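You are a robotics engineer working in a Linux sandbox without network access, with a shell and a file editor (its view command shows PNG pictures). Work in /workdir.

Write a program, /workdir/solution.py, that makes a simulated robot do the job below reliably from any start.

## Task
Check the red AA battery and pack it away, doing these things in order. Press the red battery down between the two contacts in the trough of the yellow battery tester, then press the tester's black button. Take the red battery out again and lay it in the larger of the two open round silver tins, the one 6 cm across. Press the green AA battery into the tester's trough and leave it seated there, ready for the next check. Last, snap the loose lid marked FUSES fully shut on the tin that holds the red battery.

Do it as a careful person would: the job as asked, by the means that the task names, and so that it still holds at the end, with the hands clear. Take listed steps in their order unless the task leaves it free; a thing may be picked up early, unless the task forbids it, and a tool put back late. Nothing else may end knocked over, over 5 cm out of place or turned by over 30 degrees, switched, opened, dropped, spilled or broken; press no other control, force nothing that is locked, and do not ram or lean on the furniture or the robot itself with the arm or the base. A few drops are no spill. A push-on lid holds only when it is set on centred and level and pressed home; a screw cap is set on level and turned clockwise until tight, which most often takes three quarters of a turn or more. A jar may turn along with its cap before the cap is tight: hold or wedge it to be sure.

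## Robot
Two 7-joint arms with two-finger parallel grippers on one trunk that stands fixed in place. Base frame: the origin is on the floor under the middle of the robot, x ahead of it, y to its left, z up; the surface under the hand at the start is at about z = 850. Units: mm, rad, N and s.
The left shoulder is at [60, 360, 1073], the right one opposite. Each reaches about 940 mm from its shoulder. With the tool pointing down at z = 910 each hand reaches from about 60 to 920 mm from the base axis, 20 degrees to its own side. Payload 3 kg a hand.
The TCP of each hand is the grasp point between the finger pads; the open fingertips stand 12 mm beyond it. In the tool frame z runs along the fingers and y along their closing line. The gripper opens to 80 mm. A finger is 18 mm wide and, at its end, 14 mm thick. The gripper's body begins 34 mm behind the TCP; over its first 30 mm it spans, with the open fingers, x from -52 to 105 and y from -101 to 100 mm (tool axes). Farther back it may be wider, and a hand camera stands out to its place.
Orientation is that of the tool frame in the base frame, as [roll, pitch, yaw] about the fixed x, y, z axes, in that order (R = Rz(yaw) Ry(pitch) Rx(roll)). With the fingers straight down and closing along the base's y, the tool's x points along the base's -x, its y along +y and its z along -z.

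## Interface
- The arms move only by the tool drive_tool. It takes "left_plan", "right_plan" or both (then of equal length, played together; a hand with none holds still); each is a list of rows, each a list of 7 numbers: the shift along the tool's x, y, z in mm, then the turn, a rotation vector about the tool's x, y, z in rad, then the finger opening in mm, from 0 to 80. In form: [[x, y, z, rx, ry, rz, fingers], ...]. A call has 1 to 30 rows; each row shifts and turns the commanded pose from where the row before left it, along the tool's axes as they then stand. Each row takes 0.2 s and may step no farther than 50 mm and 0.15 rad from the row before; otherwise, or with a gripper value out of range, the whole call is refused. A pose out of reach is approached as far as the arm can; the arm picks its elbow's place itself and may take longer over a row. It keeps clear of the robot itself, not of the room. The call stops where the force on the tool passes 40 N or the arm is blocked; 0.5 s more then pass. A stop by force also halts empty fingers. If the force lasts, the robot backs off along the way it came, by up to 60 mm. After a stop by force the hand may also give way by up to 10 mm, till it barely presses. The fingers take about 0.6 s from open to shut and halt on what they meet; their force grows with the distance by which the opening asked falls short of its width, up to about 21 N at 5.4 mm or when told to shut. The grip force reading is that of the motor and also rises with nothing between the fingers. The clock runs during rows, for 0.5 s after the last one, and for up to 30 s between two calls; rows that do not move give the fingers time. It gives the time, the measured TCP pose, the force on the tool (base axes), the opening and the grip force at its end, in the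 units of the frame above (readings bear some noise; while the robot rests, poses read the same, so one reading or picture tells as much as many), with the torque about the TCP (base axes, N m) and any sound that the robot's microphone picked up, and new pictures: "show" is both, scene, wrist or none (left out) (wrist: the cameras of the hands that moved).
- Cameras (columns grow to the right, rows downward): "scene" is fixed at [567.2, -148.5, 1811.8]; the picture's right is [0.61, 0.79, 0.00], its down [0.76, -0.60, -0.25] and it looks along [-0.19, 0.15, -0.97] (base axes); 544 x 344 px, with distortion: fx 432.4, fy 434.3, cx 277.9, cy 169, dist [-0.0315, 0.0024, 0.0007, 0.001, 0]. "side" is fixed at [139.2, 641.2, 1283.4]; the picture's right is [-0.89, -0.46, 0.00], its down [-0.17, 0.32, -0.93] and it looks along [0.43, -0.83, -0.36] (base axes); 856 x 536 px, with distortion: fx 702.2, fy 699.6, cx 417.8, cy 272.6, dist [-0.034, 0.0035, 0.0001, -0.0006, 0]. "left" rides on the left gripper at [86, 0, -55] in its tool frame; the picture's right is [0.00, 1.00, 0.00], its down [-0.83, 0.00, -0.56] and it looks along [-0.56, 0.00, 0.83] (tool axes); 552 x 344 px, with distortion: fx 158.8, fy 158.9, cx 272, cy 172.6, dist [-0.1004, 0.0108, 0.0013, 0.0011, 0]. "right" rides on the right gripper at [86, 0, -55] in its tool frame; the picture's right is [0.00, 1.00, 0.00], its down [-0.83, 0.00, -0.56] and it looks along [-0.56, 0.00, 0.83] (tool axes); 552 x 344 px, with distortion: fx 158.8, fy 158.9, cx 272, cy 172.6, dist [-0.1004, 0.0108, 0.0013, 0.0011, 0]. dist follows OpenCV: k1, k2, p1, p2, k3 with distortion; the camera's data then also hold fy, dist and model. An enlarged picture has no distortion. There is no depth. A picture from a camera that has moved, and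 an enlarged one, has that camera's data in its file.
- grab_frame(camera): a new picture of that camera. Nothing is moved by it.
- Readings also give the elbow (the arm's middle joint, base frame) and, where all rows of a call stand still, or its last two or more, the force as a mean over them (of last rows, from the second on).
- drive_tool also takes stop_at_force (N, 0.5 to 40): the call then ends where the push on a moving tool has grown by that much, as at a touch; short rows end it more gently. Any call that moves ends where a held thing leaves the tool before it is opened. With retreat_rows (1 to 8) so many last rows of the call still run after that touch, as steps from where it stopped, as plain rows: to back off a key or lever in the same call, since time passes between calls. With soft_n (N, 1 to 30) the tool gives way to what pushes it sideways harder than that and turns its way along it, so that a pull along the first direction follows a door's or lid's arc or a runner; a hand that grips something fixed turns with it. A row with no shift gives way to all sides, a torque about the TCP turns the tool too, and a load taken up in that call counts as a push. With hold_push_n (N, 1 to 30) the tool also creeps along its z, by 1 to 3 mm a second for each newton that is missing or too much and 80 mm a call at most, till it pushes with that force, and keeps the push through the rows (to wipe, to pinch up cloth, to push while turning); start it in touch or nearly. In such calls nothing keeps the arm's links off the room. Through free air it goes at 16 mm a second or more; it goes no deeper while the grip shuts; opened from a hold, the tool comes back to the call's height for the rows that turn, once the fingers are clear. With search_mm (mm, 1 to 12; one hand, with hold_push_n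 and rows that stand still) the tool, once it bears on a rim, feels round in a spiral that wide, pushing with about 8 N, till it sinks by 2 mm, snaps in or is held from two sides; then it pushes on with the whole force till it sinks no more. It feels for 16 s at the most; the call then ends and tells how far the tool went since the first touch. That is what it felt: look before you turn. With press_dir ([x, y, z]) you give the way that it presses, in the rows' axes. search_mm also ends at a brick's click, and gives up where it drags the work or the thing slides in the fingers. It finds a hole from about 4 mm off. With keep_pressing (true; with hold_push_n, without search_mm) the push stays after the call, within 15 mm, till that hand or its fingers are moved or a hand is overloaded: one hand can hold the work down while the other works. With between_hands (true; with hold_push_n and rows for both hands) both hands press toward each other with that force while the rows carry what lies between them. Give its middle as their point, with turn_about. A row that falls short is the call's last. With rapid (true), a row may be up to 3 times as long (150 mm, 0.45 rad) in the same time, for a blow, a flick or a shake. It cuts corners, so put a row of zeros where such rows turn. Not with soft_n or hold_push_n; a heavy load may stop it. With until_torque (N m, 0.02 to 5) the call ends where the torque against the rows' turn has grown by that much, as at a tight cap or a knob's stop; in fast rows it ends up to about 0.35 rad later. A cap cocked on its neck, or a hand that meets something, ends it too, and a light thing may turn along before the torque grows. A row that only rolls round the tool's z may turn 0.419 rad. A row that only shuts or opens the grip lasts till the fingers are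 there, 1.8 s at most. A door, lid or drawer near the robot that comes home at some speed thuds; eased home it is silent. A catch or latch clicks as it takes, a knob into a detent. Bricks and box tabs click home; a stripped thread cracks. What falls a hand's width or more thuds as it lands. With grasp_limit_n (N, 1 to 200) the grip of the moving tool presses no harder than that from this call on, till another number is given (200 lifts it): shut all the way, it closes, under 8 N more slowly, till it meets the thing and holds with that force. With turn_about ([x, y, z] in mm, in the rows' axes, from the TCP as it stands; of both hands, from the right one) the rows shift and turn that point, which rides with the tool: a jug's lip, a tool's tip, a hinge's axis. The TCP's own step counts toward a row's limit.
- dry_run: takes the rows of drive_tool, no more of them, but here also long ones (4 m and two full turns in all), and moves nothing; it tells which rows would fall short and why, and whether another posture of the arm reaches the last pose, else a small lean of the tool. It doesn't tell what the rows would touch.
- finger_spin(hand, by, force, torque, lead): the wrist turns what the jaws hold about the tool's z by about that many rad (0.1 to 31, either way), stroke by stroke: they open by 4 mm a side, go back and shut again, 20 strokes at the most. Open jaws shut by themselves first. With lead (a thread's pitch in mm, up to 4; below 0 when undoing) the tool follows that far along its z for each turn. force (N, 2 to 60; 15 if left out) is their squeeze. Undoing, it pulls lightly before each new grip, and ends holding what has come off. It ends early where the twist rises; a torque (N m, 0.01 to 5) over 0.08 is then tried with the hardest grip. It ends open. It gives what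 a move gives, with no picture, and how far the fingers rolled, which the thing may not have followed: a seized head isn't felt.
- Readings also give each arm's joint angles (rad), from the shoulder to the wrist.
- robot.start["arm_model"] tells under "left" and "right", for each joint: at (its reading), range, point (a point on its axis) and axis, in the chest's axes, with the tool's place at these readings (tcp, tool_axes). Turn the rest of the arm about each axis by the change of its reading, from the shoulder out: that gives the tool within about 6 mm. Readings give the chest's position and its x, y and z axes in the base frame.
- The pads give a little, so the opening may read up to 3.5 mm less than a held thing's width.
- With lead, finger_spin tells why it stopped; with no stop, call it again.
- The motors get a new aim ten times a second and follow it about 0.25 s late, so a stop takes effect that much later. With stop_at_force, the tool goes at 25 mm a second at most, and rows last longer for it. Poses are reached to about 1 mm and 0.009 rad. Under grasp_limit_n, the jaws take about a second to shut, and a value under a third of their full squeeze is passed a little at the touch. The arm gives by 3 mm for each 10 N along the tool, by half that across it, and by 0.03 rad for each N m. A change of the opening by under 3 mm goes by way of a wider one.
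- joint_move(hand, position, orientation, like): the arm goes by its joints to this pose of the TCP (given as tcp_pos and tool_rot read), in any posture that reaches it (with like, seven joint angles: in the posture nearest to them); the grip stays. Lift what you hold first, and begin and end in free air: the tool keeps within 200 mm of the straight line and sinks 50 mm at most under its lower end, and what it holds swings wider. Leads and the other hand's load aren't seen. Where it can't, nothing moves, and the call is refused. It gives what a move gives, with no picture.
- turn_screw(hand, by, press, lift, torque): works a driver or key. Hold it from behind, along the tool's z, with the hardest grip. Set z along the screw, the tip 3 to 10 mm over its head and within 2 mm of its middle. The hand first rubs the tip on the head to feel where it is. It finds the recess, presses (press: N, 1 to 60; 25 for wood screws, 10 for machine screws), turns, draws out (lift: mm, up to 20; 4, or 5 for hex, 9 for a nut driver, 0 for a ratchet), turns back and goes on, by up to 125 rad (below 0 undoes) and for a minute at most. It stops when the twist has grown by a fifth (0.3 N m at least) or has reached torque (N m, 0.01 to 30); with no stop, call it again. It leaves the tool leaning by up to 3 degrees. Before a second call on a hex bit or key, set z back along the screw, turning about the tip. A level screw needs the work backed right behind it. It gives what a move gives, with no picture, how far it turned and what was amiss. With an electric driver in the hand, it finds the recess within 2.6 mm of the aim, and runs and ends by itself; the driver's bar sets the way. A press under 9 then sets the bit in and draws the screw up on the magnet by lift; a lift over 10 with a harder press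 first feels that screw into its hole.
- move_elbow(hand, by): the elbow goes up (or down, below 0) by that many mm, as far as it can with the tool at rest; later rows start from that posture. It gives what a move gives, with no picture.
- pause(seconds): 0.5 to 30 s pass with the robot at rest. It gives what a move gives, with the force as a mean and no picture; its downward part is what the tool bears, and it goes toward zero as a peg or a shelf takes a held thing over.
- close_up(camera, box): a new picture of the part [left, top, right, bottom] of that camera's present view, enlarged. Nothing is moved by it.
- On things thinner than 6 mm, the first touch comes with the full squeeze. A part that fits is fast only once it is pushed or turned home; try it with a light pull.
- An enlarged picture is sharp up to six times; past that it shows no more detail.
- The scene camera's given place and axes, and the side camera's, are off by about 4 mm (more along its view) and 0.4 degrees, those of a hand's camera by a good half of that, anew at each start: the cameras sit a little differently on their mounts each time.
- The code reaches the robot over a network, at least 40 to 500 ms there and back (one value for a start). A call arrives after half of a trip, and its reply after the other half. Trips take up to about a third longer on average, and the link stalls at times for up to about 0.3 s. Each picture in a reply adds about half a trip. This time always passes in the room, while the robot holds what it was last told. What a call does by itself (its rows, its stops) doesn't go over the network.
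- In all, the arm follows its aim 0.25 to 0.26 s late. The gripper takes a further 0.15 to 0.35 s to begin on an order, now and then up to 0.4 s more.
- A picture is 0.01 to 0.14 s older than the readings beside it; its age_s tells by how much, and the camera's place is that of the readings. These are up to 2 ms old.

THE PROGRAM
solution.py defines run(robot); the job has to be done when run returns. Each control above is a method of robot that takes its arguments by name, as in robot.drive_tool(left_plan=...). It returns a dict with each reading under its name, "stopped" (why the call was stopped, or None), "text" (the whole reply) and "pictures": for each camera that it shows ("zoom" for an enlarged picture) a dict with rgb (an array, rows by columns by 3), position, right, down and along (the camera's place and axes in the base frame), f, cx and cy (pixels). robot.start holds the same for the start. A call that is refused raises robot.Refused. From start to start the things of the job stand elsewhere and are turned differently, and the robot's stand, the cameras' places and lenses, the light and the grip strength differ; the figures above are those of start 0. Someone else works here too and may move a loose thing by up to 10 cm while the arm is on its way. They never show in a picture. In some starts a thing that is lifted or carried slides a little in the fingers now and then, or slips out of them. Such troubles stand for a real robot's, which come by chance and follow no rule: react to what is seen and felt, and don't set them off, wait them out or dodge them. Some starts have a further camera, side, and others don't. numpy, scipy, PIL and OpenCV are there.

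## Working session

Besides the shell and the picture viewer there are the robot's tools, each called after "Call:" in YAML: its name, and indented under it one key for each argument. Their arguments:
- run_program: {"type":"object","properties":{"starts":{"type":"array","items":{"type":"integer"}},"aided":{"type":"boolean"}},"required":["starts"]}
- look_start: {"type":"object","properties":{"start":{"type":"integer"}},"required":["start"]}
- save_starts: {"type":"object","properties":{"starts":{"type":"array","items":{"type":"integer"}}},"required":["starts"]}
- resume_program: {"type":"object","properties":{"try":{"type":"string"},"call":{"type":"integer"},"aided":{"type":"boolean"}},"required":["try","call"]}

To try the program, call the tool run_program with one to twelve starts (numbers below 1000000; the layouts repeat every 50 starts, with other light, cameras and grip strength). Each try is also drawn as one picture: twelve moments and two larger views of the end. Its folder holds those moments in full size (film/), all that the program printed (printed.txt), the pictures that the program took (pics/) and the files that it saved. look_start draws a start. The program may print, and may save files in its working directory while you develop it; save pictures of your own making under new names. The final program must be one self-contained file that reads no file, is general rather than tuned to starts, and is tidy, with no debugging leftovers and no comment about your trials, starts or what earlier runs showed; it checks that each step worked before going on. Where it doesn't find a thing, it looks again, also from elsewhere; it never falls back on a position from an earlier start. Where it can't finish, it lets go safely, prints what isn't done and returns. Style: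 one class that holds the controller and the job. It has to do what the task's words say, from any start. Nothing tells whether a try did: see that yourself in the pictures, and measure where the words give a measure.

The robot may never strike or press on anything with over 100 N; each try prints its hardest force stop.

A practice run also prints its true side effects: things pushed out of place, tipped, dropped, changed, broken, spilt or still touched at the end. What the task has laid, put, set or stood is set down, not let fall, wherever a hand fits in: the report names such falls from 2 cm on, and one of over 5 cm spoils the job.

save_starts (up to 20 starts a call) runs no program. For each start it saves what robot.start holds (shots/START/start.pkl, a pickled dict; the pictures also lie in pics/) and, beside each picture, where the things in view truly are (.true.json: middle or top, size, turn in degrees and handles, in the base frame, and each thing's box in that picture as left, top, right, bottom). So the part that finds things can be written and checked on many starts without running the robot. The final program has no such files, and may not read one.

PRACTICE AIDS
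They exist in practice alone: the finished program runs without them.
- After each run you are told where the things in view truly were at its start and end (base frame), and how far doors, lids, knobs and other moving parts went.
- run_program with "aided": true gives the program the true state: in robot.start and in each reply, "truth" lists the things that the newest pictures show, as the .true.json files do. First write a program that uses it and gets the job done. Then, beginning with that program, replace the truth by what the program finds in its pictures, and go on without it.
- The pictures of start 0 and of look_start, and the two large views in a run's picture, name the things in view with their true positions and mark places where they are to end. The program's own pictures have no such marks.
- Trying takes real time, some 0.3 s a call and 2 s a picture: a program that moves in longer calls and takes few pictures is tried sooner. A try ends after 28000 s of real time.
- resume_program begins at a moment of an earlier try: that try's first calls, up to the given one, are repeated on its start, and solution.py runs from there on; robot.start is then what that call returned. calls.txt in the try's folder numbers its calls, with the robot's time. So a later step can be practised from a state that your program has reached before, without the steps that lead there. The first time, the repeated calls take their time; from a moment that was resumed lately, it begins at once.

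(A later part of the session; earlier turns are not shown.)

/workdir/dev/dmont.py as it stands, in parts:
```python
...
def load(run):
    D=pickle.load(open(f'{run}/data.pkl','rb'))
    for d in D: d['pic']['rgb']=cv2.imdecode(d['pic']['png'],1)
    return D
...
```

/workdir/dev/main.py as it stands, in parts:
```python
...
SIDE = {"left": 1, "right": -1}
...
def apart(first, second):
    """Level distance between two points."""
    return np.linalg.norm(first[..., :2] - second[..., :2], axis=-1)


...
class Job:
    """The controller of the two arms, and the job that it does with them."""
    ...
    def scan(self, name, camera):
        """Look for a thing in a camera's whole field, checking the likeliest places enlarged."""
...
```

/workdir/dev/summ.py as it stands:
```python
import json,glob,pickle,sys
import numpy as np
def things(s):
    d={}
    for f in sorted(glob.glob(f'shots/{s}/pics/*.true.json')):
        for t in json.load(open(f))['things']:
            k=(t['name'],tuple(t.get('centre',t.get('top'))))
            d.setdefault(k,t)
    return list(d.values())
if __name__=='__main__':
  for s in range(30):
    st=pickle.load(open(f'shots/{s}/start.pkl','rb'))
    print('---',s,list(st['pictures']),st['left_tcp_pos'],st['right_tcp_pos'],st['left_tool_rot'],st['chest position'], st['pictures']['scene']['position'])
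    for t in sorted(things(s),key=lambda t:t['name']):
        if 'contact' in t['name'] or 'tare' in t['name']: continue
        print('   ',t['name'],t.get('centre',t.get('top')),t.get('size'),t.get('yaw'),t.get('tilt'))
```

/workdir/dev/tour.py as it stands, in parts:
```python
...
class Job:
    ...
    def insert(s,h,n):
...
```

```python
        """The place in the room of a place on the tester."""
        tester = self.place("tester") if tester is None else tester
        return tester[:3] + offset @ np.array([tester[3:6], np.cross(UP, tester[3:6]), UP])

    def in_trough(self, battery, slack=1.0):
        """Whether a battery lies between the tester's contacts."""
        axis = np.cross(UP, self.place("tester")[3:6])
        offset = battery[:3] - self.on_tester(SEAT)
        return (abs(offset @ axis) < 5 and np.linalg.norm(np.cross(offset, axis)) < 3 * slack
                and np.linalg.norm(np.cross(battery[3:6], axis)) < 0.08 * slack)

    def in_tin(self, battery):
        """Whether a battery, just located, lies flat on the floor of the tin."""
        if battery[2] > self.table + TIN_FLOOR + BATTERY_RADIUS + 4 or abs(battery[5]) > 0.12:
            return False
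        tin, edges = self.sight("tin", battery, afresh=True)
        if tin is None:
            return False
        self.known["tin"], self.last_view["tin"] = tin, edges["view"]
        return apart(battery, tin) < 17

    def on_tin(self, lid):
        """Whether the lid sits level over the tin's rim."""
        level = np.hypot(*lid[3:5]) < 0.09 and abs(lid[2] - self.table - SHUT_HEIGHT - 1) < 4
        return level and apart(lid, self.known.get("tin", lid)) < 25

    def clear_yaw(self, name, beyond=0):
        """A yaw at which the open fingers, and the lid held beyond a round thing, are over bare table."""
        centre, view = self.known[name][:3], self.last_view[name]
        around = np.array([centre + radius * heading(yaw) for radius in (45, 55, 65) for yaw in np.arange(0, 6.28, 0.1)])
        images = [self.tinted(view, tint) for tint in ("silver", "red", "yellow")]
        table = [np.nanmedian(self.sample(view, image, around)) for image in images]
        zone = [(ahead, sign * aside) for ahead in range(-14, 15, 4) for aside in range(39, 64, 4) for sign in (-1, 1)]
        zone += [(ahead, aside) for ahead in range(40, beyond + 32, 6) for aside in range(-30, 31, 10)]

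        def cost(yaw):
            points = centre + np.array(zone) @ [heading(yaw), heading(yaw + np.pi / 2)]
            unlike = [np.abs(self.sample(view, image, points) - usual) for image, usual in zip(images, table)]
            stretch = apart(centre + beyond * heading(yaw), self.shoulder()) - REACH
            return np.mean(np.max(unlike, axis=0) > 0.5) + 0.02 * abs(yaw - outward) + max(stretch, 0)

        outward = bearing(centre - self.shoulder())
        return min(outward + SIDE[self.hand] * np.arange(-2.4, 1.7, 0.2), key=cost)

    # ---------------------------------------------------------------- moving the arms

    def shoulder(self, hand=None):
        return np.array([60.0, 360.0 * SIDE[hand or self.hand], 0.0])

    def tool(self, hand=None):
        """The measured position and rotation of a hand."""
        hand = hand or self.hand
        return (np.array(self.reading[f"{hand}_tcp_pos"], float),
                Rotation.from_euler("xyz", self.reading[f"{hand}_tool_rot"]))

    def width(self):
        return self.reading[f"{self.hand}_width"]

    def measured_stance(self):
        position, rotation = self.tool()
        lean = Rotation.align_vectors([rotation.apply(UP)], [-UP])[0]
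        yaw = bearing((lean.inv() * rotation).apply([-1, 0, 0]))
        return position, self.easy_yaw(position, yaw, 2 * np.pi), lean.as_rotvec()

    def middle_yaw(self, position):
        """The yaw at which the wrist is in the middle of its range."""
        return bearing(position[:3] - self.shoulder()) - 0.79 * SIDE[self.hand]

    def easy_yaw(self, position, yaw, period=np.pi):
        """Of the yaws that differ by whole periods, the one that strains the wrist least."""
        middle = self.middle_yaw(position)
        return middle + (yaw - middle + period / 2) % period - period / 2

    def within_reach(self, position, margin):
        excess = max(apart(position, self.shoulder()) - REACH + margin, 0)
        return position - excess * heading(bearing(position - self.shoulder()))

    def drive(self, way, step, opening=None, rest=0, **options):
        """Drive the hand through stances in one go. Tells whether it was stopped."""
        hand = self.hand
        self.opening[hand] = self.opening[hand] if opening is None else opening
        rows = []
        for begin, end in zip([self.aim[hand]] + way, way):
            shift, spin, tilt = (later - earlier for earlier, later in zip(begin, end))
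            count = int(max(np.linalg.norm(shift) / step, (abs(spin) + np.linalg.norm(tilt)) / 0.145) + 0.999) or 1
            turns = [orient(begin[1] + part * spin, begin[2] + part * tilt) for part in np.linspace(0, 1, count + 1)]
            rows += [np.r_[before.inv().apply(shift / count), (before.inv() * after).as_rotvec()]
                     for before, after in zip(turns, turns[1:])]
        rows = [[*map(float, row), float(self.opening[hand])] for row in rows + [np.zeros(6)] * rest]
        for first in range(0, len(rows), 30):
            self.reading = self.call("drive_tool", **{f"{hand}_plan": rows[first:first + 30]}, **options)
            if self.reading["stopped"]:
                break
        stopped = bool(self.reading["stopped"])

        # Rows are relative, so the commanded stance is tracked here and kept true to the readings.
        position, rotation = self.tool()
        target, yaw, lean = way[-1]
        if (rotation * orient(yaw, lean).inv()).magnitude() > 0.015:
            self.aim[hand] = self.measured_stance()
        elif stopped or "hold_push_n" in options or np.linalg.norm(position - target) > 4:
            self.aim[hand] = position, yaw, lean
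        else:
            self.aim[hand] = target + 0.3 * (position - target), yaw, lean
        if self.held and self.width() < self.held["width"] - 5:
            name, self.held = self.held["name"], None
            raise RuntimeError(f"{name}: slipped out of the fingers")
        return stopped

    def move(self, *way, step=20, opening=None):
        """Move through free air and make sure of arriving."""
        way = list(way)
        for _ in range(3):
            require(not self.drive(way, step, opening, rest=1), self.reading["stopped"])
            if np.linalg.norm(self.tool()[0] - way[-1][0]) <= 4:
                return
            way = way[-1:]
        raise RuntimeError(f"{self.hand} hand: it can't get to {np.round(way[-1][0])}")

    def shift(self, offset):
        position, yaw, lean = self.aim[self.hand]
        self.move((position + offset, yaw, lean), step=12)

    def travel(self, target, yaw, lean=UPRIGHT, opening=None, gap=CARRY_GAP):
        """Go up, across and down to a stance; a carried thing is kept low and moved gently."""
        position, *attitude = self.aim[self.hand]
        safe = self.table + (gap + self.held["hang"] if self.held else CLEAR_HEIGHT)
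        way = [(np.r_[position[:2], safe], *attitude)] if position[2] < safe - 3 else []
        way.append((np.r_[target[:2], max(target[2], safe)], yaw, lean))
        if target[2] < safe - 0.1:
            way.append((target, yaw, lean))
        self.move(*way, step=22 if self.held else 45, opening=opening)

    def touch(self, target, force):
        """Feel toward a position, slowly at the last. Tells whether the hand met something."""
        position, yaw, lean = self.aim[self.hand]
        backs = np.arange(min(np.linalg.norm(target - position), 12) // 1.5, -1, -1) * 1.5
        way = [(target + back * unit(position - target), yaw, lean) for back in backs]
        return self.drive(way, 3, stop_at_force=force)

    def push(self, force, seconds):
        """Press along the fingers with a force. Gives the height of the fingertips over the table."""
        self.drive([self.aim[self.hand]], 3, rest=round(seconds / 0.2), hold_push_n=force)
        return self.tool()[0][2] - FINGERTIP - self.table

    def fingers(self, opening):
        self.drive([self.aim[self.hand]], 3, opening)

    def park(self, hand):
        """Put an empty hand well out of the other's way."""
        self.hand = hand
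        rest = np.array([430, 400 * SIDE[hand], self.table + 240])
        if np.linalg.norm(self.aim[hand][0] - rest) > 20:
            self.travel(rest, 0)

    def use(self, hand):
        self.park(OTHER[hand])
        self.hand = hand

    def choose_hand(self, name, goal):
        """Change to a calibrated hand that reaches a thing and, if one does, its goal too."""
        places = [self.on_tester(SEAT) if each == "tester" else self.place(each) for each in (name, goal) if each]

        def cost(hand):
            excess = [max(apart(place, self.shoulder(hand)) - REACH + 25, 0) for place in places]
            return 10 * excess[0] + sum(excess) + (hand != self.hand) + apart(places[0], self.shoulder(hand)) / 1e4

        hand = min(SIDE, key=cost)
        self.use(hand)
        if hand not in self.mount:
            self.calibrate()

    # ---------------------------------------------------------------- holding things

    def grasp(self, name, pose, width):
        """Shut the fingers on a thing and note how it lies between them."""
        self.fingers(0)
        require(abs(self.width() - width) < 4, f"{name}: the fingers missed it")
        self.known.pop(name, None)
        self.held = {"name": name, "width": self.width()}
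        self.note_hold(pose)

    def note_hold(self, pose):
        position, rotation = self.tool()
        offset = rotation.inv().apply(pose[:3] - position) * [1, 0, 1]
        under = LID_HEIGHT if self.held["name"] == "lid" else BATTERY_RADIUS
        self.held.update(offset=offset, direction=rotation.inv().apply(pose[3:6]), hang=offset[2] + under)

    def held_pose(self):
        position, rotation = self.tool()
        return np.r_[position + rotation.apply(self.held["offset"]), rotation.apply(self.held["direction"]), 0]

    def check_hold(self):
        """Measure how the held thing lies in the fingers now, since it may have slid."""
        pose, _ = self.sight(self.held["name"], self.held_pose())
        require(pose is not None, f"{self.held['name']}: it lies askew in the fingers")
        self.note_hold(pose)

    def holding_at(self, point, yaw, lean=UPRIGHT):
        """The stance that brings the held thing's point to a place."""
        return point - orient(yaw, lean).apply(self.held["offset"]), yaw, lean

    def release(self, play):
        """Open the fingers a little and draw them straight back, noting where the thing is left."""
        name, opening = self.held["name"], self.held["width"] + play
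        self.known[name], self.held = self.held_pose(), None
        self.fingers(opening)
        self.shift(self.tool()[1].apply([0, 0, -30]))

    def set_down(self, surface, yaw, gap=CARRY_GAP):
        """Carry the held thing to a place on a level surface and lower it till it rests there."""
        point = surface + (self.held["hang"] - self.held["offset"][2]) * UP
        position = self.holding_at(point, yaw)[0]
        self.travel(position + (gap - surface[2] + self.table) * UP, yaw, gap=gap)
        require(self.touch(position - 5 * UP, 2), "nothing was felt under the held thing")

    def to_shelf(self):
        """Rest the held battery on the tester's top, parallel to the trough."""
        shelf = self.on_tester(SHELF)
        across = abs(self.held["direction"][0]) > 0.5
        yaw = self.easy_yaw(shelf, bearing(self.known["tester"][3:6]) + across * np.pi / 2)
        if apart(self.tool()[0], shelf) < 40 and abs(self.held["direction"][2]) < 0.1:
            self.set_down(shelf, yaw, gap=DIAL_HEIGHT + 7)
        else:
            self.set_down(shelf, yaw)

    def let_go(self):
        """After a setback, put down what is held where it is safe, and lift the hand clear."""
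        def put_back():
            origin = self.origin.get(self.held["name"])
            if origin is not None and apart(origin, self.shoulder()) < REACH:
                self.set_down(np.r_[origin[:2], self.table], self.easy_yaw(origin, origin[2]))
            else:
                require(self.held["name"] in BATTERIES, "there is no place for the lid")
                self.to_shelf()
            self.release(6)

        def lower_here():
            self.touch(np.r_[self.aim[self.hand][0][:2], self.table + FINGERTIP], 2)
            self.release(6)

        for way_out in (put_back, lower_here):
            try:
                if self.held:
                    way_out()
            except (RuntimeError, self.robot.Refused) as trouble:
                print(f"While letting go: {trouble}")
        self.held = None
        for _ in range(2):
            position, yaw, lean = self.aim[self.hand]
            self.drive([(np.r_[position[:2], max(position[2], self.table + CLEAR_HEIGHT)], yaw, lean)], 15,
                       max(self.opening[self.hand], 20))

    # ---------------------------------------------------------------- the batteries

    def trough_attitude(self, tester):
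        """The yaw and lean at which the fingers fit into the trough."""
        yaw = self.easy_yaw(tester, bearing(tester[3:6]) + np.pi / 2)
        return yaw, -TROUGH_LEAN * np.cross(UP, tester[3:6])

    def is_seated(self, battery):
        """Whether a battery, just located, is in the trough of the tester as it stands now."""
        if battery[2] < self.table + DIAL_HEIGHT + SEAT[2] - 4:
            return False
        if "tester" in self.known:
            self.refresh("tester")
        return self.in_trough(battery)

    def take_battery(self, name, battery, seated):
        """Pick up a located battery, ending with a deep, level and central grip on it."""
        axis = battery[3:6]
        propped = abs(axis[2]) > 0.12
        point = battery[:3] + 12 * propped * np.sign(axis[2]) * axis
        yaw, lean = self.trough_attitude(self.known["tester"]) if seated else (self.easy_yaw(point, bearing(axis)), UPRIGHT)
        along = orient(yaw, lean).apply(UP)
        self.travel(point - 52 * along, yaw, lean, opening=23 if seated else 25)
        require(self.refresh(name), f"{name}: it has been moved")
        if battery[2] < self.table + BATTERY_RADIUS + 2.5:
            self.origin[name] = np.r_[battery[:2], yaw]
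        self.touch(point + (GRIP_DEPTH - FINGERTIP) * along, 2)
        if (self.tool()[0] - point) @ along + FINGERTIP > -1.5:
            self.grasp(name, battery, 2 * BATTERY_RADIUS - 1)
        else:
            self.shift(-30 * along)
            require(not seated and not propped, f"{name}: the fingers don't fit round it")
            self.grasp_by_ends(name, battery)
        if not self.holds_firmly():
            self.grip_deeper(name)

    def grasp_by_ends(self, name, battery):
        """Grasp a battery that lies against the tester or the tin by its two ends."""
        neighbour = min((self.place(each) for each in ("tester", "tin")), key=lambda pose: apart(pose, battery))
        aside = unit(np.cross(UP, battery[3:6]))
        point = battery[:3] + 4 * aside * np.sign((battery - neighbour)[:3] @ aside)
        self.travel(point + 40 * UP, self.easy_yaw(point, bearing(aside)), opening=62)
        self.touch(point + (FINGERTIP - GRIP_DEPTH) * UP, 2)
        require(self.tool()[0][2] < point[2] + FINGERTIP - 1, f"{name}: the fingers don't fit round it")
        self.grasp(name, battery, 49.5)

    def holds_firmly(self):
        (along, _, depth), direction = self.held["offset"], self.held["direction"]
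        return abs(along) < 5 and depth < FINGERTIP - 1.5 and np.hypot(*direction[1:]) < 0.09

    def grip_deeper(self, name):
        """Rest a battery that only the fingertips hold on the tester's top, and take it properly."""
        self.to_shelf()
        (along, _, _), direction = self.held["offset"], self.held["direction"]
        if abs(along) > 4 or np.hypot(*direction[1:]) > 0.09:
            self.release(6)
            raise RuntimeError(f"{name}: put down to be taken afresh")
        battery, self.held = self.held_pose(), None
        battery[2] = self.on_tester(SHELF)[2] + BATTERY_RADIUS
        self.fingers(17.5)
        self.touch(np.r_[self.aim[self.hand][0][:2], battery[2] + FINGERTIP - GRIP_DEPTH], 3)
        self.grasp(name, battery, 2 * BATTERY_RADIUS - 1)
        self.check_hold()
        require(self.holds_firmly(), f"{name}: the grip on it is poor")

    def lower_battery(self, point, yaw, lean, above, tolerance):
        """Lower the held battery onto a place, aiming by a last look at how it lies in the fingers."""
        self.move(self.holding_at(point + above * UP, yaw, lean))
        self.check_hold()
        require(np.hypot(*self.held["direction"][1:]) < 0.12, f"{self.held['name']}: it has tipped in the fingers")
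        self.move(self.holding_at(point + (above - 1) * UP, yaw, lean))
        touched = self.touch(self.holding_at(point - 4 * UP, yaw, lean)[0], 2.5)
        require(touched and self.held_pose()[2] < point[2] + tolerance, f"{self.held['name']}: it didn't go in")
        self.shift(0.8 * UP)
        self.release(5.5)

    def hand_over_if_needed(self, name, place):
        """Leave the held battery on the tester for the other hand if its goal is out of reach."""
        if apart(place, self.shoulder()) > REACH + 5:
            self.to_shelf()
            self.release(6)
            raise RuntimeError(f"{name}: left for the other hand")

    def seat(self, name):
        """Put a battery between the tester's contacts and press it down."""
        battery = self.locate(name, "tester")
        if not self.is_seated(battery):
            self.take_battery(name, battery, seated=False)
            height = self.table + CARRY_GAP + BATTERY_RADIUS
            tester = self.approach("tester", lambda tester: self.holding_at(
                np.r_[self.on_tester(SEAT, tester)[:2], height], *self.trough_attitude(tester)))
            self.lower_battery(self.on_tester(SEAT), *self.trough_attitude(tester), above=17, tolerance=7.5)
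        self.over_tester(SEAT + 45 * UP, name)
        top = self.on_tester(SEAT) + (BATTERY_RADIUS + FINGERTIP) * UP
        self.shift(top + 10 * UP - self.aim[self.hand][0])
        self.touch(top - 4 * UP, 6)
        proud = self.tool()[0][2] - top[2]
        self.shift(20 * UP)
        require(abs(proud) < 1.3, f"{name}: it is not down in the trough")

    def over_tester(self, offset, name):
        """Bring the shut fingers over a place on the tester, and see that a battery is in the trough."""
        self.approach("tester", lambda tester: (self.on_tester(offset, tester), self.trough_attitude(tester)[0]), 0)
        battery, _ = self.sight(name, self.known[name])
        require(battery is not None and self.in_trough(battery, slack=2), f"{name}: it is not in the trough")
        self.known[name] = battery

    def test_red(self):
        """Seat the red battery and press the tester's button home."""
        self.seat("red")
        self.over_tester(BUTTON + 45 * UP, "red")
        button = self.on_tester(BUTTON)
        self.shift(button + (FINGERTIP + 3) * UP - self.aim[self.hand][0])
        height = self.push(8, 2.4)
        self.shift(25 * UP)
        require(abs(height - (button[2] - self.table - BUTTON_TRAVEL)) < 1.3, "the button didn't go down")

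    def pack_red(self):
        """Take the red battery out of the tester and lay it in the large tin."""
        battery = self.locate("red", "tin")
        if self.in_tin(battery):
            return
        self.take_battery("red", battery, self.is_seated(battery))
        self.hand_over_if_needed("red", self.place("tin"))
        yaw = self.easy_yaw(self.known["tin"], self.aim[self.hand][1], 2 * np.pi)
        height = self.table + CARRY_GAP + BATTERY_RADIUS
        tin = self.approach("tin", lambda tin: self.holding_at(np.r_[tin[:2], height], yaw))
        floor = np.r_[tin[:2], self.table + TIN_FLOOR + BATTERY_RADIUS]
        self.lower_battery(floor, yaw, UPRIGHT, above=RIM_HEIGHT + 2, tolerance=3.5)
        require(self.in_tin(self.locate("red")), "red: it doesn't lie in the tin")

    # ---------------------------------------------------------------- the lid

    def take_lid(self, lid):
        """Pick up the located lid by its side."""
        tilted = np.hypot(*lid[3:5]) > 0.09
        yaw = self.easy_yaw(lid, bearing(lid[3:6])) if tilted else self.clear_yaw("lid")
        self.travel(lid[:3] + 52 * UP, yaw, opening=78)
        require(self.refresh("lid"), "lid: it has been moved")
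        if lid[2] < self.table + LID_HEIGHT + 2.5:
            self.origin["lid"] = np.r_[lid[:2], yaw]
        self.touch(lid[:3] + (FINGERTIP - LID_HEIGHT + 2.2) * UP, 2.5)
        require(self.tool()[0][2] - FINGERTIP < lid[2] - 4, "lid: the fingers don't fit round it")
        self.grasp("lid", lid, 2 * LID_RADIUS)

    def hook_lid(self):
        """Hook the held lid's low edge behind the tin's rim, draw it against the rim and level it."""
        height = self.table + CARRY_GAP + LID_HEIGHT

        def beyond(tin):
            yaw = self.clear_yaw("tin", beyond=40)
            return self.holding_at(np.r_[tin[:2], height] + 40 * heading(yaw), yaw)

        tin = self.approach("tin", beyond)
        view = self.last_view["tin"]
        if np.mean(self.sample(view, self.tinted(view, "red"), grid(tin[:3], 20, 1)) > 0.65) < 0.08:
            return False
        yaw = self.aim[self.hand][1]
        back = -heading(yaw)
        hinge = np.cross(UP, back)

        def stance(outside, tilt, below):
            """With the lid so tilted, its low edge is so far outside the rim and so far below it."""
            edge = tin[:3] + (RIM_RADIUS + 0.5 + outside) * back - below * UP
            top = edge + Rotation.from_rotvec(tilt * hinge).apply(LID_HEIGHT * UP - (RIM_RADIUS + 0.5) * back)
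            return self.holding_at(top, yaw, (tilt - np.arcsin(self.held["direction"][0])) * hinge)

        self.check_hold()
        self.move(stance(6, HOOK_TILT, -10))
        self.check_hold()
        require(np.hypot(*self.held["direction"][:2]) < 0.14, "lid: it has tipped in the fingers")
        way = [stance(6, HOOK_TILT, -8), stance(6, HOOK_TILT, 3.2), stance(-3, HOOK_TILT, 3.2)]
        way += [stance(-3 - 4 * part, HOOK_TILT * (1 - part), 3.2 + part) for part in np.linspace(0, 1, 8)[1:]]
        require(not self.drive(way, 2, stop_at_force=5) or self.snapped, "lid: it caught on the rim")
        self.touch(self.aim[self.hand][0] - 10 * UP, 4)
        self.release(11)
        return True

    def shut_tin(self):
        """Set the lid on the tin and press it till it has snapped fully shut."""
        lid = self.locate("lid", "tin")
        if not self.snapped and (self.jammed or not self.on_tin(lid)):
            self.jammed = False
            self.take_lid(lid)
            if not self.hook_lid():
                self.let_go()
                self.pack_red()
                raise RuntimeError("red: it had to be laid in the tin again")
            lid = self.locate("lid")
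            require(self.snapped or self.on_tin(lid), "lid: it doesn't sit on the tin")
        self.travel(lid[:3] + (FINGERTIP + 8) * UP, self.aim[self.hand][1], opening=0)
        self.touch(lid[:3] + (FINGERTIP - 4) * UP, 3)
        for force in (22, 30):
            height = self.push(force, 2.8)
            shut = self.snapped and height < SHUT_HEIGHT + 2
            if shut:
                break
        self.shift(30 * UP)
        self.jammed = not shut
        require(shut, "lid: it didn't snap shut")

    def confirm_green(self):
        """See that the green battery is still seated."""
        if not self.is_seated(self.locate("green")):
            self.seat("green")

    # ---------------------------------------------------------------- the job

    def survey(self):
        """Note what can be seen from where the hands stand, and begin with the hand nearer the red battery."""
        for name, first in (("tester", "left"), ("red", "left"), ("green", "right"), ("tin", "right"), ("lid", "right")):
            any(self.scan(name, camera) for camera in (first, OTHER[first]))
        if "red" in self.known:
            self.hand = min(SIDE, key=lambda hand: apart(self.known["red"], self.shoulder(hand)))
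        self.use(self.hand)

    def achieve(self, step):
        """Try a step till it has worked. Tells whether it has."""
        for _ in range(ATTEMPTS):
            try:
                step()
                return True
            except (RuntimeError, self.robot.Refused) as setback:
                print(f"Setback: {setback}")
                self.let_go()
        return False

    def withdraw(self):
        for hand in (self.hand, OTHER[self.hand]):
            self.park(hand)

    def run(self):
        steps = [
            ("seat the red battery in the tester and press the button", self.test_red),
            ("lay the red battery in the large tin", self.pack_red),
            ("seat the green battery in the tester", lambda: self.seat("green")),
            ("snap the lid shut on the tin", self.shut_tin),
            ("confirm that the green battery is still seated", self.confirm_green),
        ]
        self.achieve(self.survey)
        while steps and self.achieve(steps[0][1]):
            print(f"Done: {steps.pop(0)[0]}")
        for words, _ in steps:
            print(f"NOT done: {words}")
        self.achieve(self.withdraw)


def run(robot):
    Job(robot).run()
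```

```text
New file created successfully at /workdir/dev/main.py
```

```bash
cd /workdir && cat > dev/t_scan.py <<'E'
import sys,pickle,time; sys.path.insert(0,'dev')
from main import *
from summ import things
np.set_printoptions(precision=2,suppress=True,linewidth=200)
class Rb:
    def __init__(s,st): s.start=st
    def grab_frame(s,camera): return {'text':'','pictures':{camera:s.start['pictures'][camera]}}
t0=time.time(); out={}
for s in range(30):
    st=pickle.load(open(f'shots/{s}/start.pkl','rb')); j=Job(Rb(st)); T=things(s)
    B=sorted([t['centre'] for t in T if t['name']=='aa battery' and t['tilt']!=13],key=lambda c:c[1])
    tr={'green':B[0],'red':B[1],**{k:[t['centre'] for t in T if t['name']==n][0] for k,n in(('tester','cell tester'),('tin','fuse tin'),('lid','fuse tin lid'))}}
    for n in tr:
        for cam in SIDE:
            L=[]; j.sight=lambda name,spot,**k:(L.append(spot[:3]),(None,None))[1]
            j.scan(n,cam); d=[apart(np.array(tr[n]),p) for p in L]
            out.setdefault((n,cam),[]).append(f'{np.argmin(d)}' if d and min(d)<25 else '-')
for k,v in out.items(): print(k,''.join(v))
print((time.time()-t0)/300)
E
python3 dev/t_scan.py
```

```text
('green', 'left') 000000000000000000000000000000
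('green', 'right') 000000000000000000000000000000
('red', 'left') 112112211111112111121111112221
('red', 'right') 10011011--1021101200-1211-10-0
('tester', 'left') 0-0-000000000000--00000000-0-0
('tester', 'right') 00000-000-00-00000000000000000
('tin', 'left') 2-2223222213222222232211222232
('tin', 'right') 021220212211211112220111101222
('lid', 'left') 001111111112111111111112111101
('lid', 'right') 101002111010100000011100010100
0.18732825597127278
```

```bash
cd /workdir; ls; ls dev; wc -l dev/main.py; sed -n 1,420p dev/main.py
```

```text
dev
pics
runs
shots
solution.py
start0
base.py
calsim.py
cam.py
dmont.py
m1.png
m2.png
main.py
mont.py
show.sh
summ.py
summ2.py
t_bat.py
t_cal.py
t_hand.py
t_neg.py
t_ring.py
t_scan.py
t_word.py
tour.py
vis.py
990 dev/main.py
"""Test the red AA battery, pack it in the large tin, seat the green one and shut the tin.

Things are found by fitting their outlines to the edges that the hand cameras see. Each step
looks before it acts, checks its result, and begins afresh after a setback (a RuntimeError)
such as a slip or a thing that has been moved. Units are mm, rad and N, in the base frame.

A thing's pose is seven numbers: a point, a direction, and how much wider its outline looks.
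    tester    middle of the dial     from the trough toward the dial
    battery   its middle             from the silver cap toward the flat end
    tin, lid  middle of the top      out of the top
A hand's stance is (position, yaw, lean), the lean being a rotation vector in the base frame.
"""
import cv2
import numpy as np
from scipy.ndimage import gaussian_filter, gaussian_filter1d, map_coordinates, maximum_filter
from scipy.optimize import least_squares
from scipy.spatial.transform import Rotation

UP = np.array([0.0, 0.0, 1.0])
UPRIGHT = np.zeros(3)
ATTEMPTS = 8

# The robot.
SIDE = {"left": 1, "right": -1}
OTHER = {"left": "right", "right": "left"}
REACH = 795.0
FINGERTIP = 12.0
TABLE_ABOUT = 850.0

# Heights over the table: of the empty hand, of the looking hand, and under a carried thing.
CLEAR_HEIGHT = 75.0
VIEW_HEIGHT = 100.0
CARRY_GAP = 47.0

# The batteries.
BATTERIES = ("red", "green")
BATTERY_RADIUS = 7.25
SLEEVE_HALF = 18.75
SLEEVE_SHIFT = 5.55
GRIP_DEPTH = 4.7

# The tester. Places are given from the dial's middle; the shelf is its flat top by the trough.
DIAL_HALF = (19.1, 26.15)
DIAL_HEIGHT = 24.6
SEAT = np.array([-54.3, -12.0, -5.35])
SHELF = np.array([-27.0, -12.0, -0.6])
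BUTTON = np.array([0.0, -43.0, 4.4])
BUTTON_TRAVEL = 5.0
TROUGH_LEAN = 0.286

# The tin and its lid.
RIM_RADIUS = 30.05
RIM_HEIGHT = 24.0
TIN_FLOOR = 3.7
LID_RADIUS = 31.1
LID_HEIGHT = 11.0
SHUT_HEIGHT = 25.5
HOOK_TILT = 0.175

# For each thing: the tint it shows in, its half size, the heights at which it may lie, and how
# far a fit may take each number of its pose.
BATTERY_LOOKS = {"size": 26, "levels": (7.25, 19.25, 31.25), "spread": (3, 3, 3, 0.1, 0.1, 0.05, 0.4)}
LOOKS = {
    "red": {"tint": "red", **BATTERY_LOOKS},
    "green": {"tint": "green", **BATTERY_LOOKS},
    "tester": {"tint": "white", "size": 34, "levels": (DIAL_HEIGHT,), "spread": (3, 3, 0, 0.05, 0.05, 0, 0.1)},
    "tin": {"tint": "silver", "size": 32, "levels": (RIM_HEIGHT,), "spread": (3, 3, 0, 0, 0, 0, 0.1)},
    "lid": {"tint": "silver", "size": 32, "levels": (11, 19, 26, 35), "spread": (3, 3, 3, 0.1, 0.1, 0, 0.02)},
}


def unit(vectors):
    return vectors / np.linalg.norm(vectors, axis=-1, keepdims=True)


def heading(yaw):
    return np.array([np.cos(yaw), np.sin(yaw), 0.0])


def bearing(vector):
    return np.arctan2(vector[1], vector[0])


def apart(first, second):
    """Level distance between two points."""
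    return np.linalg.norm(first[..., :2] - second[..., :2], axis=-1)


def orient(yaw, lean):
    """The tool's rotation in a stance; its camera looks down and along the heading."""
    return Rotation.from_rotvec(lean) * Rotation.from_euler("xyz", [np.pi, 0, np.pi + yaw])


def grid(centre, half, cell):
    """A level square of points."""
    steps = cell * np.arange(-round(half / cell), round(half / cell) + 1)
    return centre + np.stack(np.meshgrid(steps, steps, [0.0], indexing="ij"), -1)[:, :, 0]


def require(condition, trouble):
    if not condition:
        raise RuntimeError(trouble)


class Job:
    """The controller of the two arms, and the job that it does with them."""

    def __init__(self, robot):
        self.robot = robot
        self.reading = robot.start
        self.table = TABLE_ABOUT
        self.table_felt = False
        self.aim, self.opening, self.lens, self.mount = {}, {}, {}, {}
        for hand in SIDE:
            self.hand = hand
            self.aim[hand] = self.measured_stance()
            self.opening[hand] = 80.0
            position, rotation = self.tool()
            view = self.make_view(robot.start["pictures"][hand], hand)
            self.lens[hand] = {**view, "eye": rotation.inv().apply(view["eye"] - position),
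                               "axes": rotation.inv().apply(view["axes"])}
        self.known = {}
        self.last_view = {}
        self.origin = {}
        self.held = None
        self.snapped = False
        self.jammed = False

    # ---------------------------------------------------------------- pictures

    def call(self, control, **arguments):
        """Use one of the robot's controls and listen for the lid's snap."""
        reply = getattr(self.robot, control)(**arguments)
        self.snapped |= any("heard" in line and "snap" in line for line in reply["text"].splitlines())
        return reply

    def make_view(self, picture, camera):
        view = {
            "rgb": picture["rgb"].astype(np.float32),
            "eye": np.array(picture["position"], float),
            "axes": np.array([picture["right"], picture["down"], picture["along"]], float),
            "focal": np.array([picture["f"], picture.get("fy", picture["f"])]),
            "middle": np.array([picture["cx"], picture["cy"]]),
            "dist": picture.get("dist", np.zeros(5)),
        }
        return self.remount(view, self.mount.get(camera, np.zeros(6)))

    @staticmethod
    def remount(view, mount):
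        """Correct a view by the shift and the turn with which its camera sits on the mount."""
        return {**view, "eye": view["eye"] + mount[:3] @ view["axes"],
                "axes": Rotation.from_rotvec(mount[3:]).as_matrix() @ view["axes"]}

    @staticmethod
    def project(view, points):
        local = (points - view["eye"]) @ view["axes"].T
        depth = np.maximum(local[..., 2], 1.0)
        x, y = local[..., 0] / depth, local[..., 1] / depth
        k1, k2, p1, p2, k3 = view["dist"]
        r2 = x * x + y * y
        gain = 1 + r2 * (k1 + r2 * (k2 + r2 * k3))
        bent = [x * gain + 2 * p1 * x * y + p2 * (r2 + 2 * x * x),
                y * gain + 2 * p2 * x * y + p1 * (r2 + 2 * y * y)]
        return view["middle"] + view["focal"] * np.stack(bent, -1)

    def zoom(self, centre, half, camera=None):
        """An enlarged view of a level disc, or None if it lies outside the camera's field."""
        camera = camera or self.hand
        position, rotation = self.tool(camera)
        lens = self.lens[camera]
        lens = {**lens, "eye": position + rotation.apply(lens["eye"]), "axes": rotation.apply(lens["axes"])}
        rim = np.array([centre + half * heading(yaw) for yaw in np.linspace(0, 2 * np.pi, 24)])
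        pixels = np.clip(self.project(lens, rim), 0, np.array(lens["rgb"].shape[1::-1]) - 1)
        if np.ptp(pixels, axis=0).min() < 10:
            return None
        box = [int(value) for value in (*pixels.min(0), *pixels.max(0))]
        return self.make_view(self.call("close_up", camera=camera, box=box)["pictures"]["zoom"], camera)

    @staticmethod
    def tinted(view, tint):
        """An image that is about one higher on things of this tint than around them."""
        red, green, blue = cv2.split(cv2.GaussianBlur(view["rgb"], (0, 0), 0.7) + 4)
        if tint == "white":
            return blue / np.percentile(blue, 90)
        more, less, contrast = {
            "red": (red, np.maximum(green, blue), 0.5),
            "green": (green, np.maximum(red, blue), 0.4),
            "yellow": (np.minimum(red, green), blue, 0.7),
            "silver": (blue, red, 0.2),
        }[tint]
        return (more - less) / (more + less) / contrast

    def sample(self, view, image, points):
        """The image's values at points in the room; NaN outside the picture."""
        pixels = self.project(view, points)
        return map_coordinates(image, [pixels[..., 1], pixels[..., 0]], order=1, cval=np.nan)

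    # ---------------------------------------------------------------- outlines

    @staticmethod
    def outline(name, pose, eye):
        """Points on a thing's visible edges, with the outward and the lengthwise way at each."""
        centre, direction, swell = pose[:3], unit(pose[3:6]), pose[6]
        if name == "tester":
            axes = direction, np.cross(UP, direction)
            run = np.linspace(-1, 1, 25)[:, None]
            sides = [(k, sign) for k in (0, 1) for sign in (-1, 1)]
            points = [sign * (DIAL_HALF[k] + swell) * axes[k] + run * (DIAL_HALF[1 - k] - 2) * axes[1 - k]
                      for k, sign in sides]
            outward = np.repeat([sign * axes[k] for k, sign in sides], len(run), axis=0)
            return centre + np.vstack(points), outward, np.cross(UP, outward)
        if name in BATTERIES:
            across = unit(np.cross(direction, eye - centre))
            run = np.linspace(-1, 1, 15)[:, None]
            arc = np.cos(0.8 * run) * np.cross(across, direction) + np.sin(0.8 * run) * across
            points = [sign * SLEEVE_HALF * direction + BATTERY_RADIUS * arc for sign in (-1, 1)]
            points += [sign * (BATTERY_RADIUS - 0.5 + swell) * across + run * (SLEEVE_HALF - 2) * direction
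                       for sign in (-1, 1)]
            outward = np.repeat([-direction, direction, -across, across], len(run), axis=0)
            lengthwise = [np.cross(direction, arc)] * 2 + [np.tile(direction, (2 * len(run), 1))]
            return centre + SLEEVE_SHIFT * direction + np.vstack(points), outward, np.vstack(lengthwise)
        first = unit(np.cross([0.0, 1.0, 0.0], direction))
        angles = np.linspace(0, 2 * np.pi, 120, endpoint=False)[:, None]
        outward = np.cos(angles) * first + np.sin(angles) * np.cross(direction, first)
        radius = RIM_RADIUS if name == "tin" else LID_RADIUS
        return centre + (radius + swell) * outward, outward, np.cross(direction, outward)

    def match(self, view, image, name, poses, half, cell=0.7):
        """Slide the outlines of poses that share their point over a level square.

        Gives the best pose at each spot of the square, and its score.
        """
        centre, eye = poses[0][:3], view["eye"]
        spots = grid(centre, half, cell)
        plan = gaussian_filter(self.sample(view, image, spots), 1.0)
        slopes = np.nan_to_num(np.array(np.gradient(plan), np.float32)) / cell
        slopes /= np.hypot(*slopes) + 0.08
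        scores = np.zeros((len(poses), *plan.shape), np.float32)
        for pose, score in zip(poses, scores):
            points, outward, _ = self.outline(name, pose, eye)
            flat = eye + (points - eye) * (centre[2] - eye[2]) / (points[:, 2:] - eye[2])
            index = np.round((flat - centre)[:, :2] / cell).astype(int)
            size = np.abs(index).max()
            for k in (0, 1):
                kernel = np.zeros((2 * size + 1, 2 * size + 1), np.float32)
                np.add.at(kernel, tuple((index + size).T), -outward[:, k] / len(points))
                score += cv2.filter2D(slopes[k], -1, kernel, borderType=cv2.BORDER_CONSTANT)
        return np.dstack([spots, np.array(poses)[scores.argmax(0), 3:]]), scores.max(0)

    def trace(self, view, image, name, pose, reach):
        """Find the edges near an outline, each as a plane through the camera."""
        points, outward, lengthwise = self.outline(name, pose, view["eye"])
        step, margin = 0.1, 10
        count = round(reach / step) + margin
        offsets = step * np.arange(-count, count + 1)
        profiles = self.sample(view, image, points[:, None] + offsets[:, None] * outward[:, None])
        falls = np.nan_to_num(-gaussian_filter1d(profiles, 2.0, axis=1, order=1))[:, margin:-margin] / step
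        peaks = falls.argmax(1)
        found = points + offsets[margin + peaks][:, None] * outward
        return {
            "view": view, "image": image,
            "planes": unit(np.cross(found - view["eye"], lengthwise)) @ view["axes"].T,
            "good": (peaks > 0) & (peaks < falls.shape[1] - 1) & (falls.max(1) > 0.12),
        }

    def gaps(self, name, pose, edges, view=None):
        """How far an outline lies from traced edges."""
        view = view or edges["view"]
        points = self.outline(name, pose, view["eye"])[0]
        return np.sum((points - view["eye"]) @ view["axes"].T * edges["planes"], axis=1)

    def fit(self, name, guess, traces, spread, tolerance):
        """The pose near a guess that best suits traced edges; gaps over the tolerance count less."""
        def errors(change):
            gaps = np.concatenate([self.gaps(name, guess + change * spread, edges)[edges["good"]]
                                   for edges in traces])
            softened = np.sign(gaps) * tolerance * np.sqrt(np.log1p((gaps / tolerance) ** 2))
            return np.concatenate([softened / 0.3, change])

        pose = guess + least_squares(errors, np.zeros(7), method="lm").x * spread
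        pose[3:6] = unit(pose[3:6])
        return pose

    def refine(self, name, guess, traces, reaches):
        """Trace and fit in turn. Gives the pose, the edges, and the least share of them that agree."""
        spread = np.array(LOOKS[name]["spread"], float)
        if not self.table_felt:
            spread[2] = 10
        pose = guess
        for reach in reaches:
            traces = [self.trace(edges["view"], edges["image"], name, pose, reach) for edges in traces]
            pose = self.fit(name, pose, traces, spread, 0.3)
        for edges in traces:
            edges["good"] &= np.abs(self.gaps(name, pose, edges)) < 0.6
        return pose, traces, min(edges["good"].mean() for edges in traces)

    def right_way_round(self, view, name, pose):
        """Settle the half turn that the outline of a battery or of the dial leaves open."""
        turned = pose * [1, 1, 1, -1, -1, -1, 1]
        if name == "tester":
            tint = "yellow"
            case = np.array([[-30, -12, 0], [-45, -12, 0], [-34, 20, 0], [-34, -44, 0]])
            probes = [self.on_tester(case, option) for option in (pose, turned)]
        elif name in BATTERIES:
            tint = "silver"
            turned[:3] += 2 * SLEEVE_SHIFT * pose[3:6]
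            cap = np.linspace(-21, -15.5, 8)[:, None]
            probes = [option[:3] + cap * option[3:6] + BATTERY_RADIUS * UP for option in (pose, turned)]
        else:
            return pose
        values = np.nan_to_num(self.sample(view, self.tinted(view, tint), np.array(probes)), nan=-1).mean(1)
        return pose if values[0] > values[1] else turned

    def reads_fuses(self, view, centre):
        """Whether the word FUSES is written across a place, at any turn."""
        word = np.zeros((80, 260), np.uint8)
        cv2.putText(word, "FUSES", (10, 65), cv2.FONT_HERSHEY_SIMPLEX, 2, 255, 5)
        left, top, width, height = cv2.boundingRect(word)
        word = cv2.resize(word[top:top + height, left:left + width], (64, 15), interpolation=cv2.INTER_AREA)
        word = gaussian_filter(-np.pad(word, 4).astype(np.float32), 1.2)
        plan = gaussian_filter(np.nan_to_num(self.sample(view, view["rgb"][..., 0], grid(centre, 24, 0.5))), 1.0)
        middle = len(plan) // 2
        for degrees in range(0, 360, 4):
            turned = cv2.warpAffine(plan, cv2.getRotationMatrix2D((middle, middle), degrees, 1), plan.shape)
            if cv2.matchTemplate(turned[middle - 18:middle + 19], word, cv2.TM_CCOEFF_NORMED).max() > 0.55:
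                return True
        return False

    # ---------------------------------------------------------------- finding things

    def sight(self, name, guess, afresh=False, camera=None):
        """Measure a thing in one enlarged view. Gives its pose and edges, or None twice.

        Afresh, only the guess's place is used, and any turn and likely height is tried.
        """
        looks = LOOKS[name]
        half = looks["size"] + (45 if afresh else 22)
        view = self.zoom(guess[:3], half, camera)
        if view is None:
            return None, None
        image = self.tinted(view, looks["tint"])
        groups = [[guess]]
        if afresh:
            turns = np.arange(0, np.pi, 0.06 if name == "tester" else 0.1)
            directions = [UP] if name in ("tin", "lid") else [heading(turn) for turn in turns]
            doubt = (0,) if self.table_felt or name != "tester" else (-20, 0, 20)
            groups = [[np.r_[guess[:2], self.table + level + lift, direction, 0] for direction in directions]
                      for level in looks["levels"] for lift in doubt]
        poses, scores = max((self.match(view, image, name, group, half) for group in groups),
                            key=lambda result: result[1].max())
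        if scores.max() < 0.25:
            return None, None
        pose = poses.reshape(-1, 7)[scores.argmax()]
        if afresh:
            pose = self.right_way_round(view, name, pose)
        pose, (edges,), share = self.refine(name, pose, [{"view": view, "image": image}], (4, 2, 1))
        if share < (0.68 if afresh else 0.55):
            return None, None
        if afresh and name in ("tin", "lid") and self.reads_fuses(view, pose[:3]) != (name == "lid"):
            return None, None
        return pose, edges

    def scan(self, name, camera):
        """Look for a thing in a camera's whole field, checking the likeliest places enlarged."""
        view = self.make_view(self.call("grab_frame", camera=camera)["pictures"][camera], camera)
        centre, half, cell = np.array([500, 0, self.table + 15]), 600, 1.5
        if name in ("tin", "lid"):
            spots, scores = self.match(view, self.tinted(view, "silver"), name, [np.r_[centre, UP, 0]], half, cell)
            scores -= 0.15
        else:
            tint, level, blur = {"red": ("red", 0.65, 5), "green": ("green", 0.2, 5), "tester": ("yellow", 0.6, 22)}[name]
            spots = grid(centre, half, cell)
            mask = (self.sample(view, self.tinted(view, tint), spots) > level).astype(np.float32)
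            scores = gaussian_filter(mask, blur) - gaussian_filter(mask, 2.5 * blur) - 0.05
        nearest = np.minimum(*(apart(spots, self.shoulder(hand)) for hand in SIDE))
        peaks = (scores == maximum_filter(scores, 31)) & (scores > 0) & (nearest < REACH + 40) & (spots[..., 0] > 250)
        for spot in spots[peaks][np.argsort(-scores[peaks])[:5]]:
            pose, edges = self.sight(name, spot, afresh=True, camera=camera)
            if pose is not None:
                self.known[name], self.last_view[name] = pose, edges["view"]
                return True
        return False

    def lookouts(self):
        """Give one camera after another to search with, moving to new viewpoints in between."""
        yield self.hand
        here = self.aim[self.hand][0].copy()
        if not self.held:
            here = self.within_reach(np.r_[here[:2], self.table + 190], 40)
        for turn in (0, -2, 2):
            self.travel(here, self.middle_yaw(here) + turn, opening=None if self.held else 80)
            yield self.hand
        if self.held:
            return
        for hand in (self.hand, OTHER[self.hand]):
            self.use(hand)
            for ahead, aside in ((500, 100), (500, 380), (700, 220)):
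                self.travel(np.array([ahead, aside * SIDE[hand], self.table + 220]), 0, opening=80)
                yield hand

    def place(self, name):
        """A thing's pose as last seen; it is searched for if it has been lost."""
        found = name in self.known or any(self.scan(name, camera) for camera in self.lookouts())
        require(found, f"{name}: not found")
        return self.known[name]

    def refresh(self, name):
        """Measure a thing again where it was, and forget it if it is gone. Tells whether it has stayed."""
        before = self.known.pop(name)
        pose, edges = self.sight(name, before)
        if pose is None:
            return False
        self.known[name], self.last_view[name] = pose, edges["view"]
        return apart(pose, before) < 5

    def approach(self, name, stance, opening=None):
        """Go to the stance that belongs to a thing's pose, following the thing if it has been moved."""
        for _ in range(4):
            self.travel(*stance(self.place(name)), opening=opening)
            if self.refresh(name):
```

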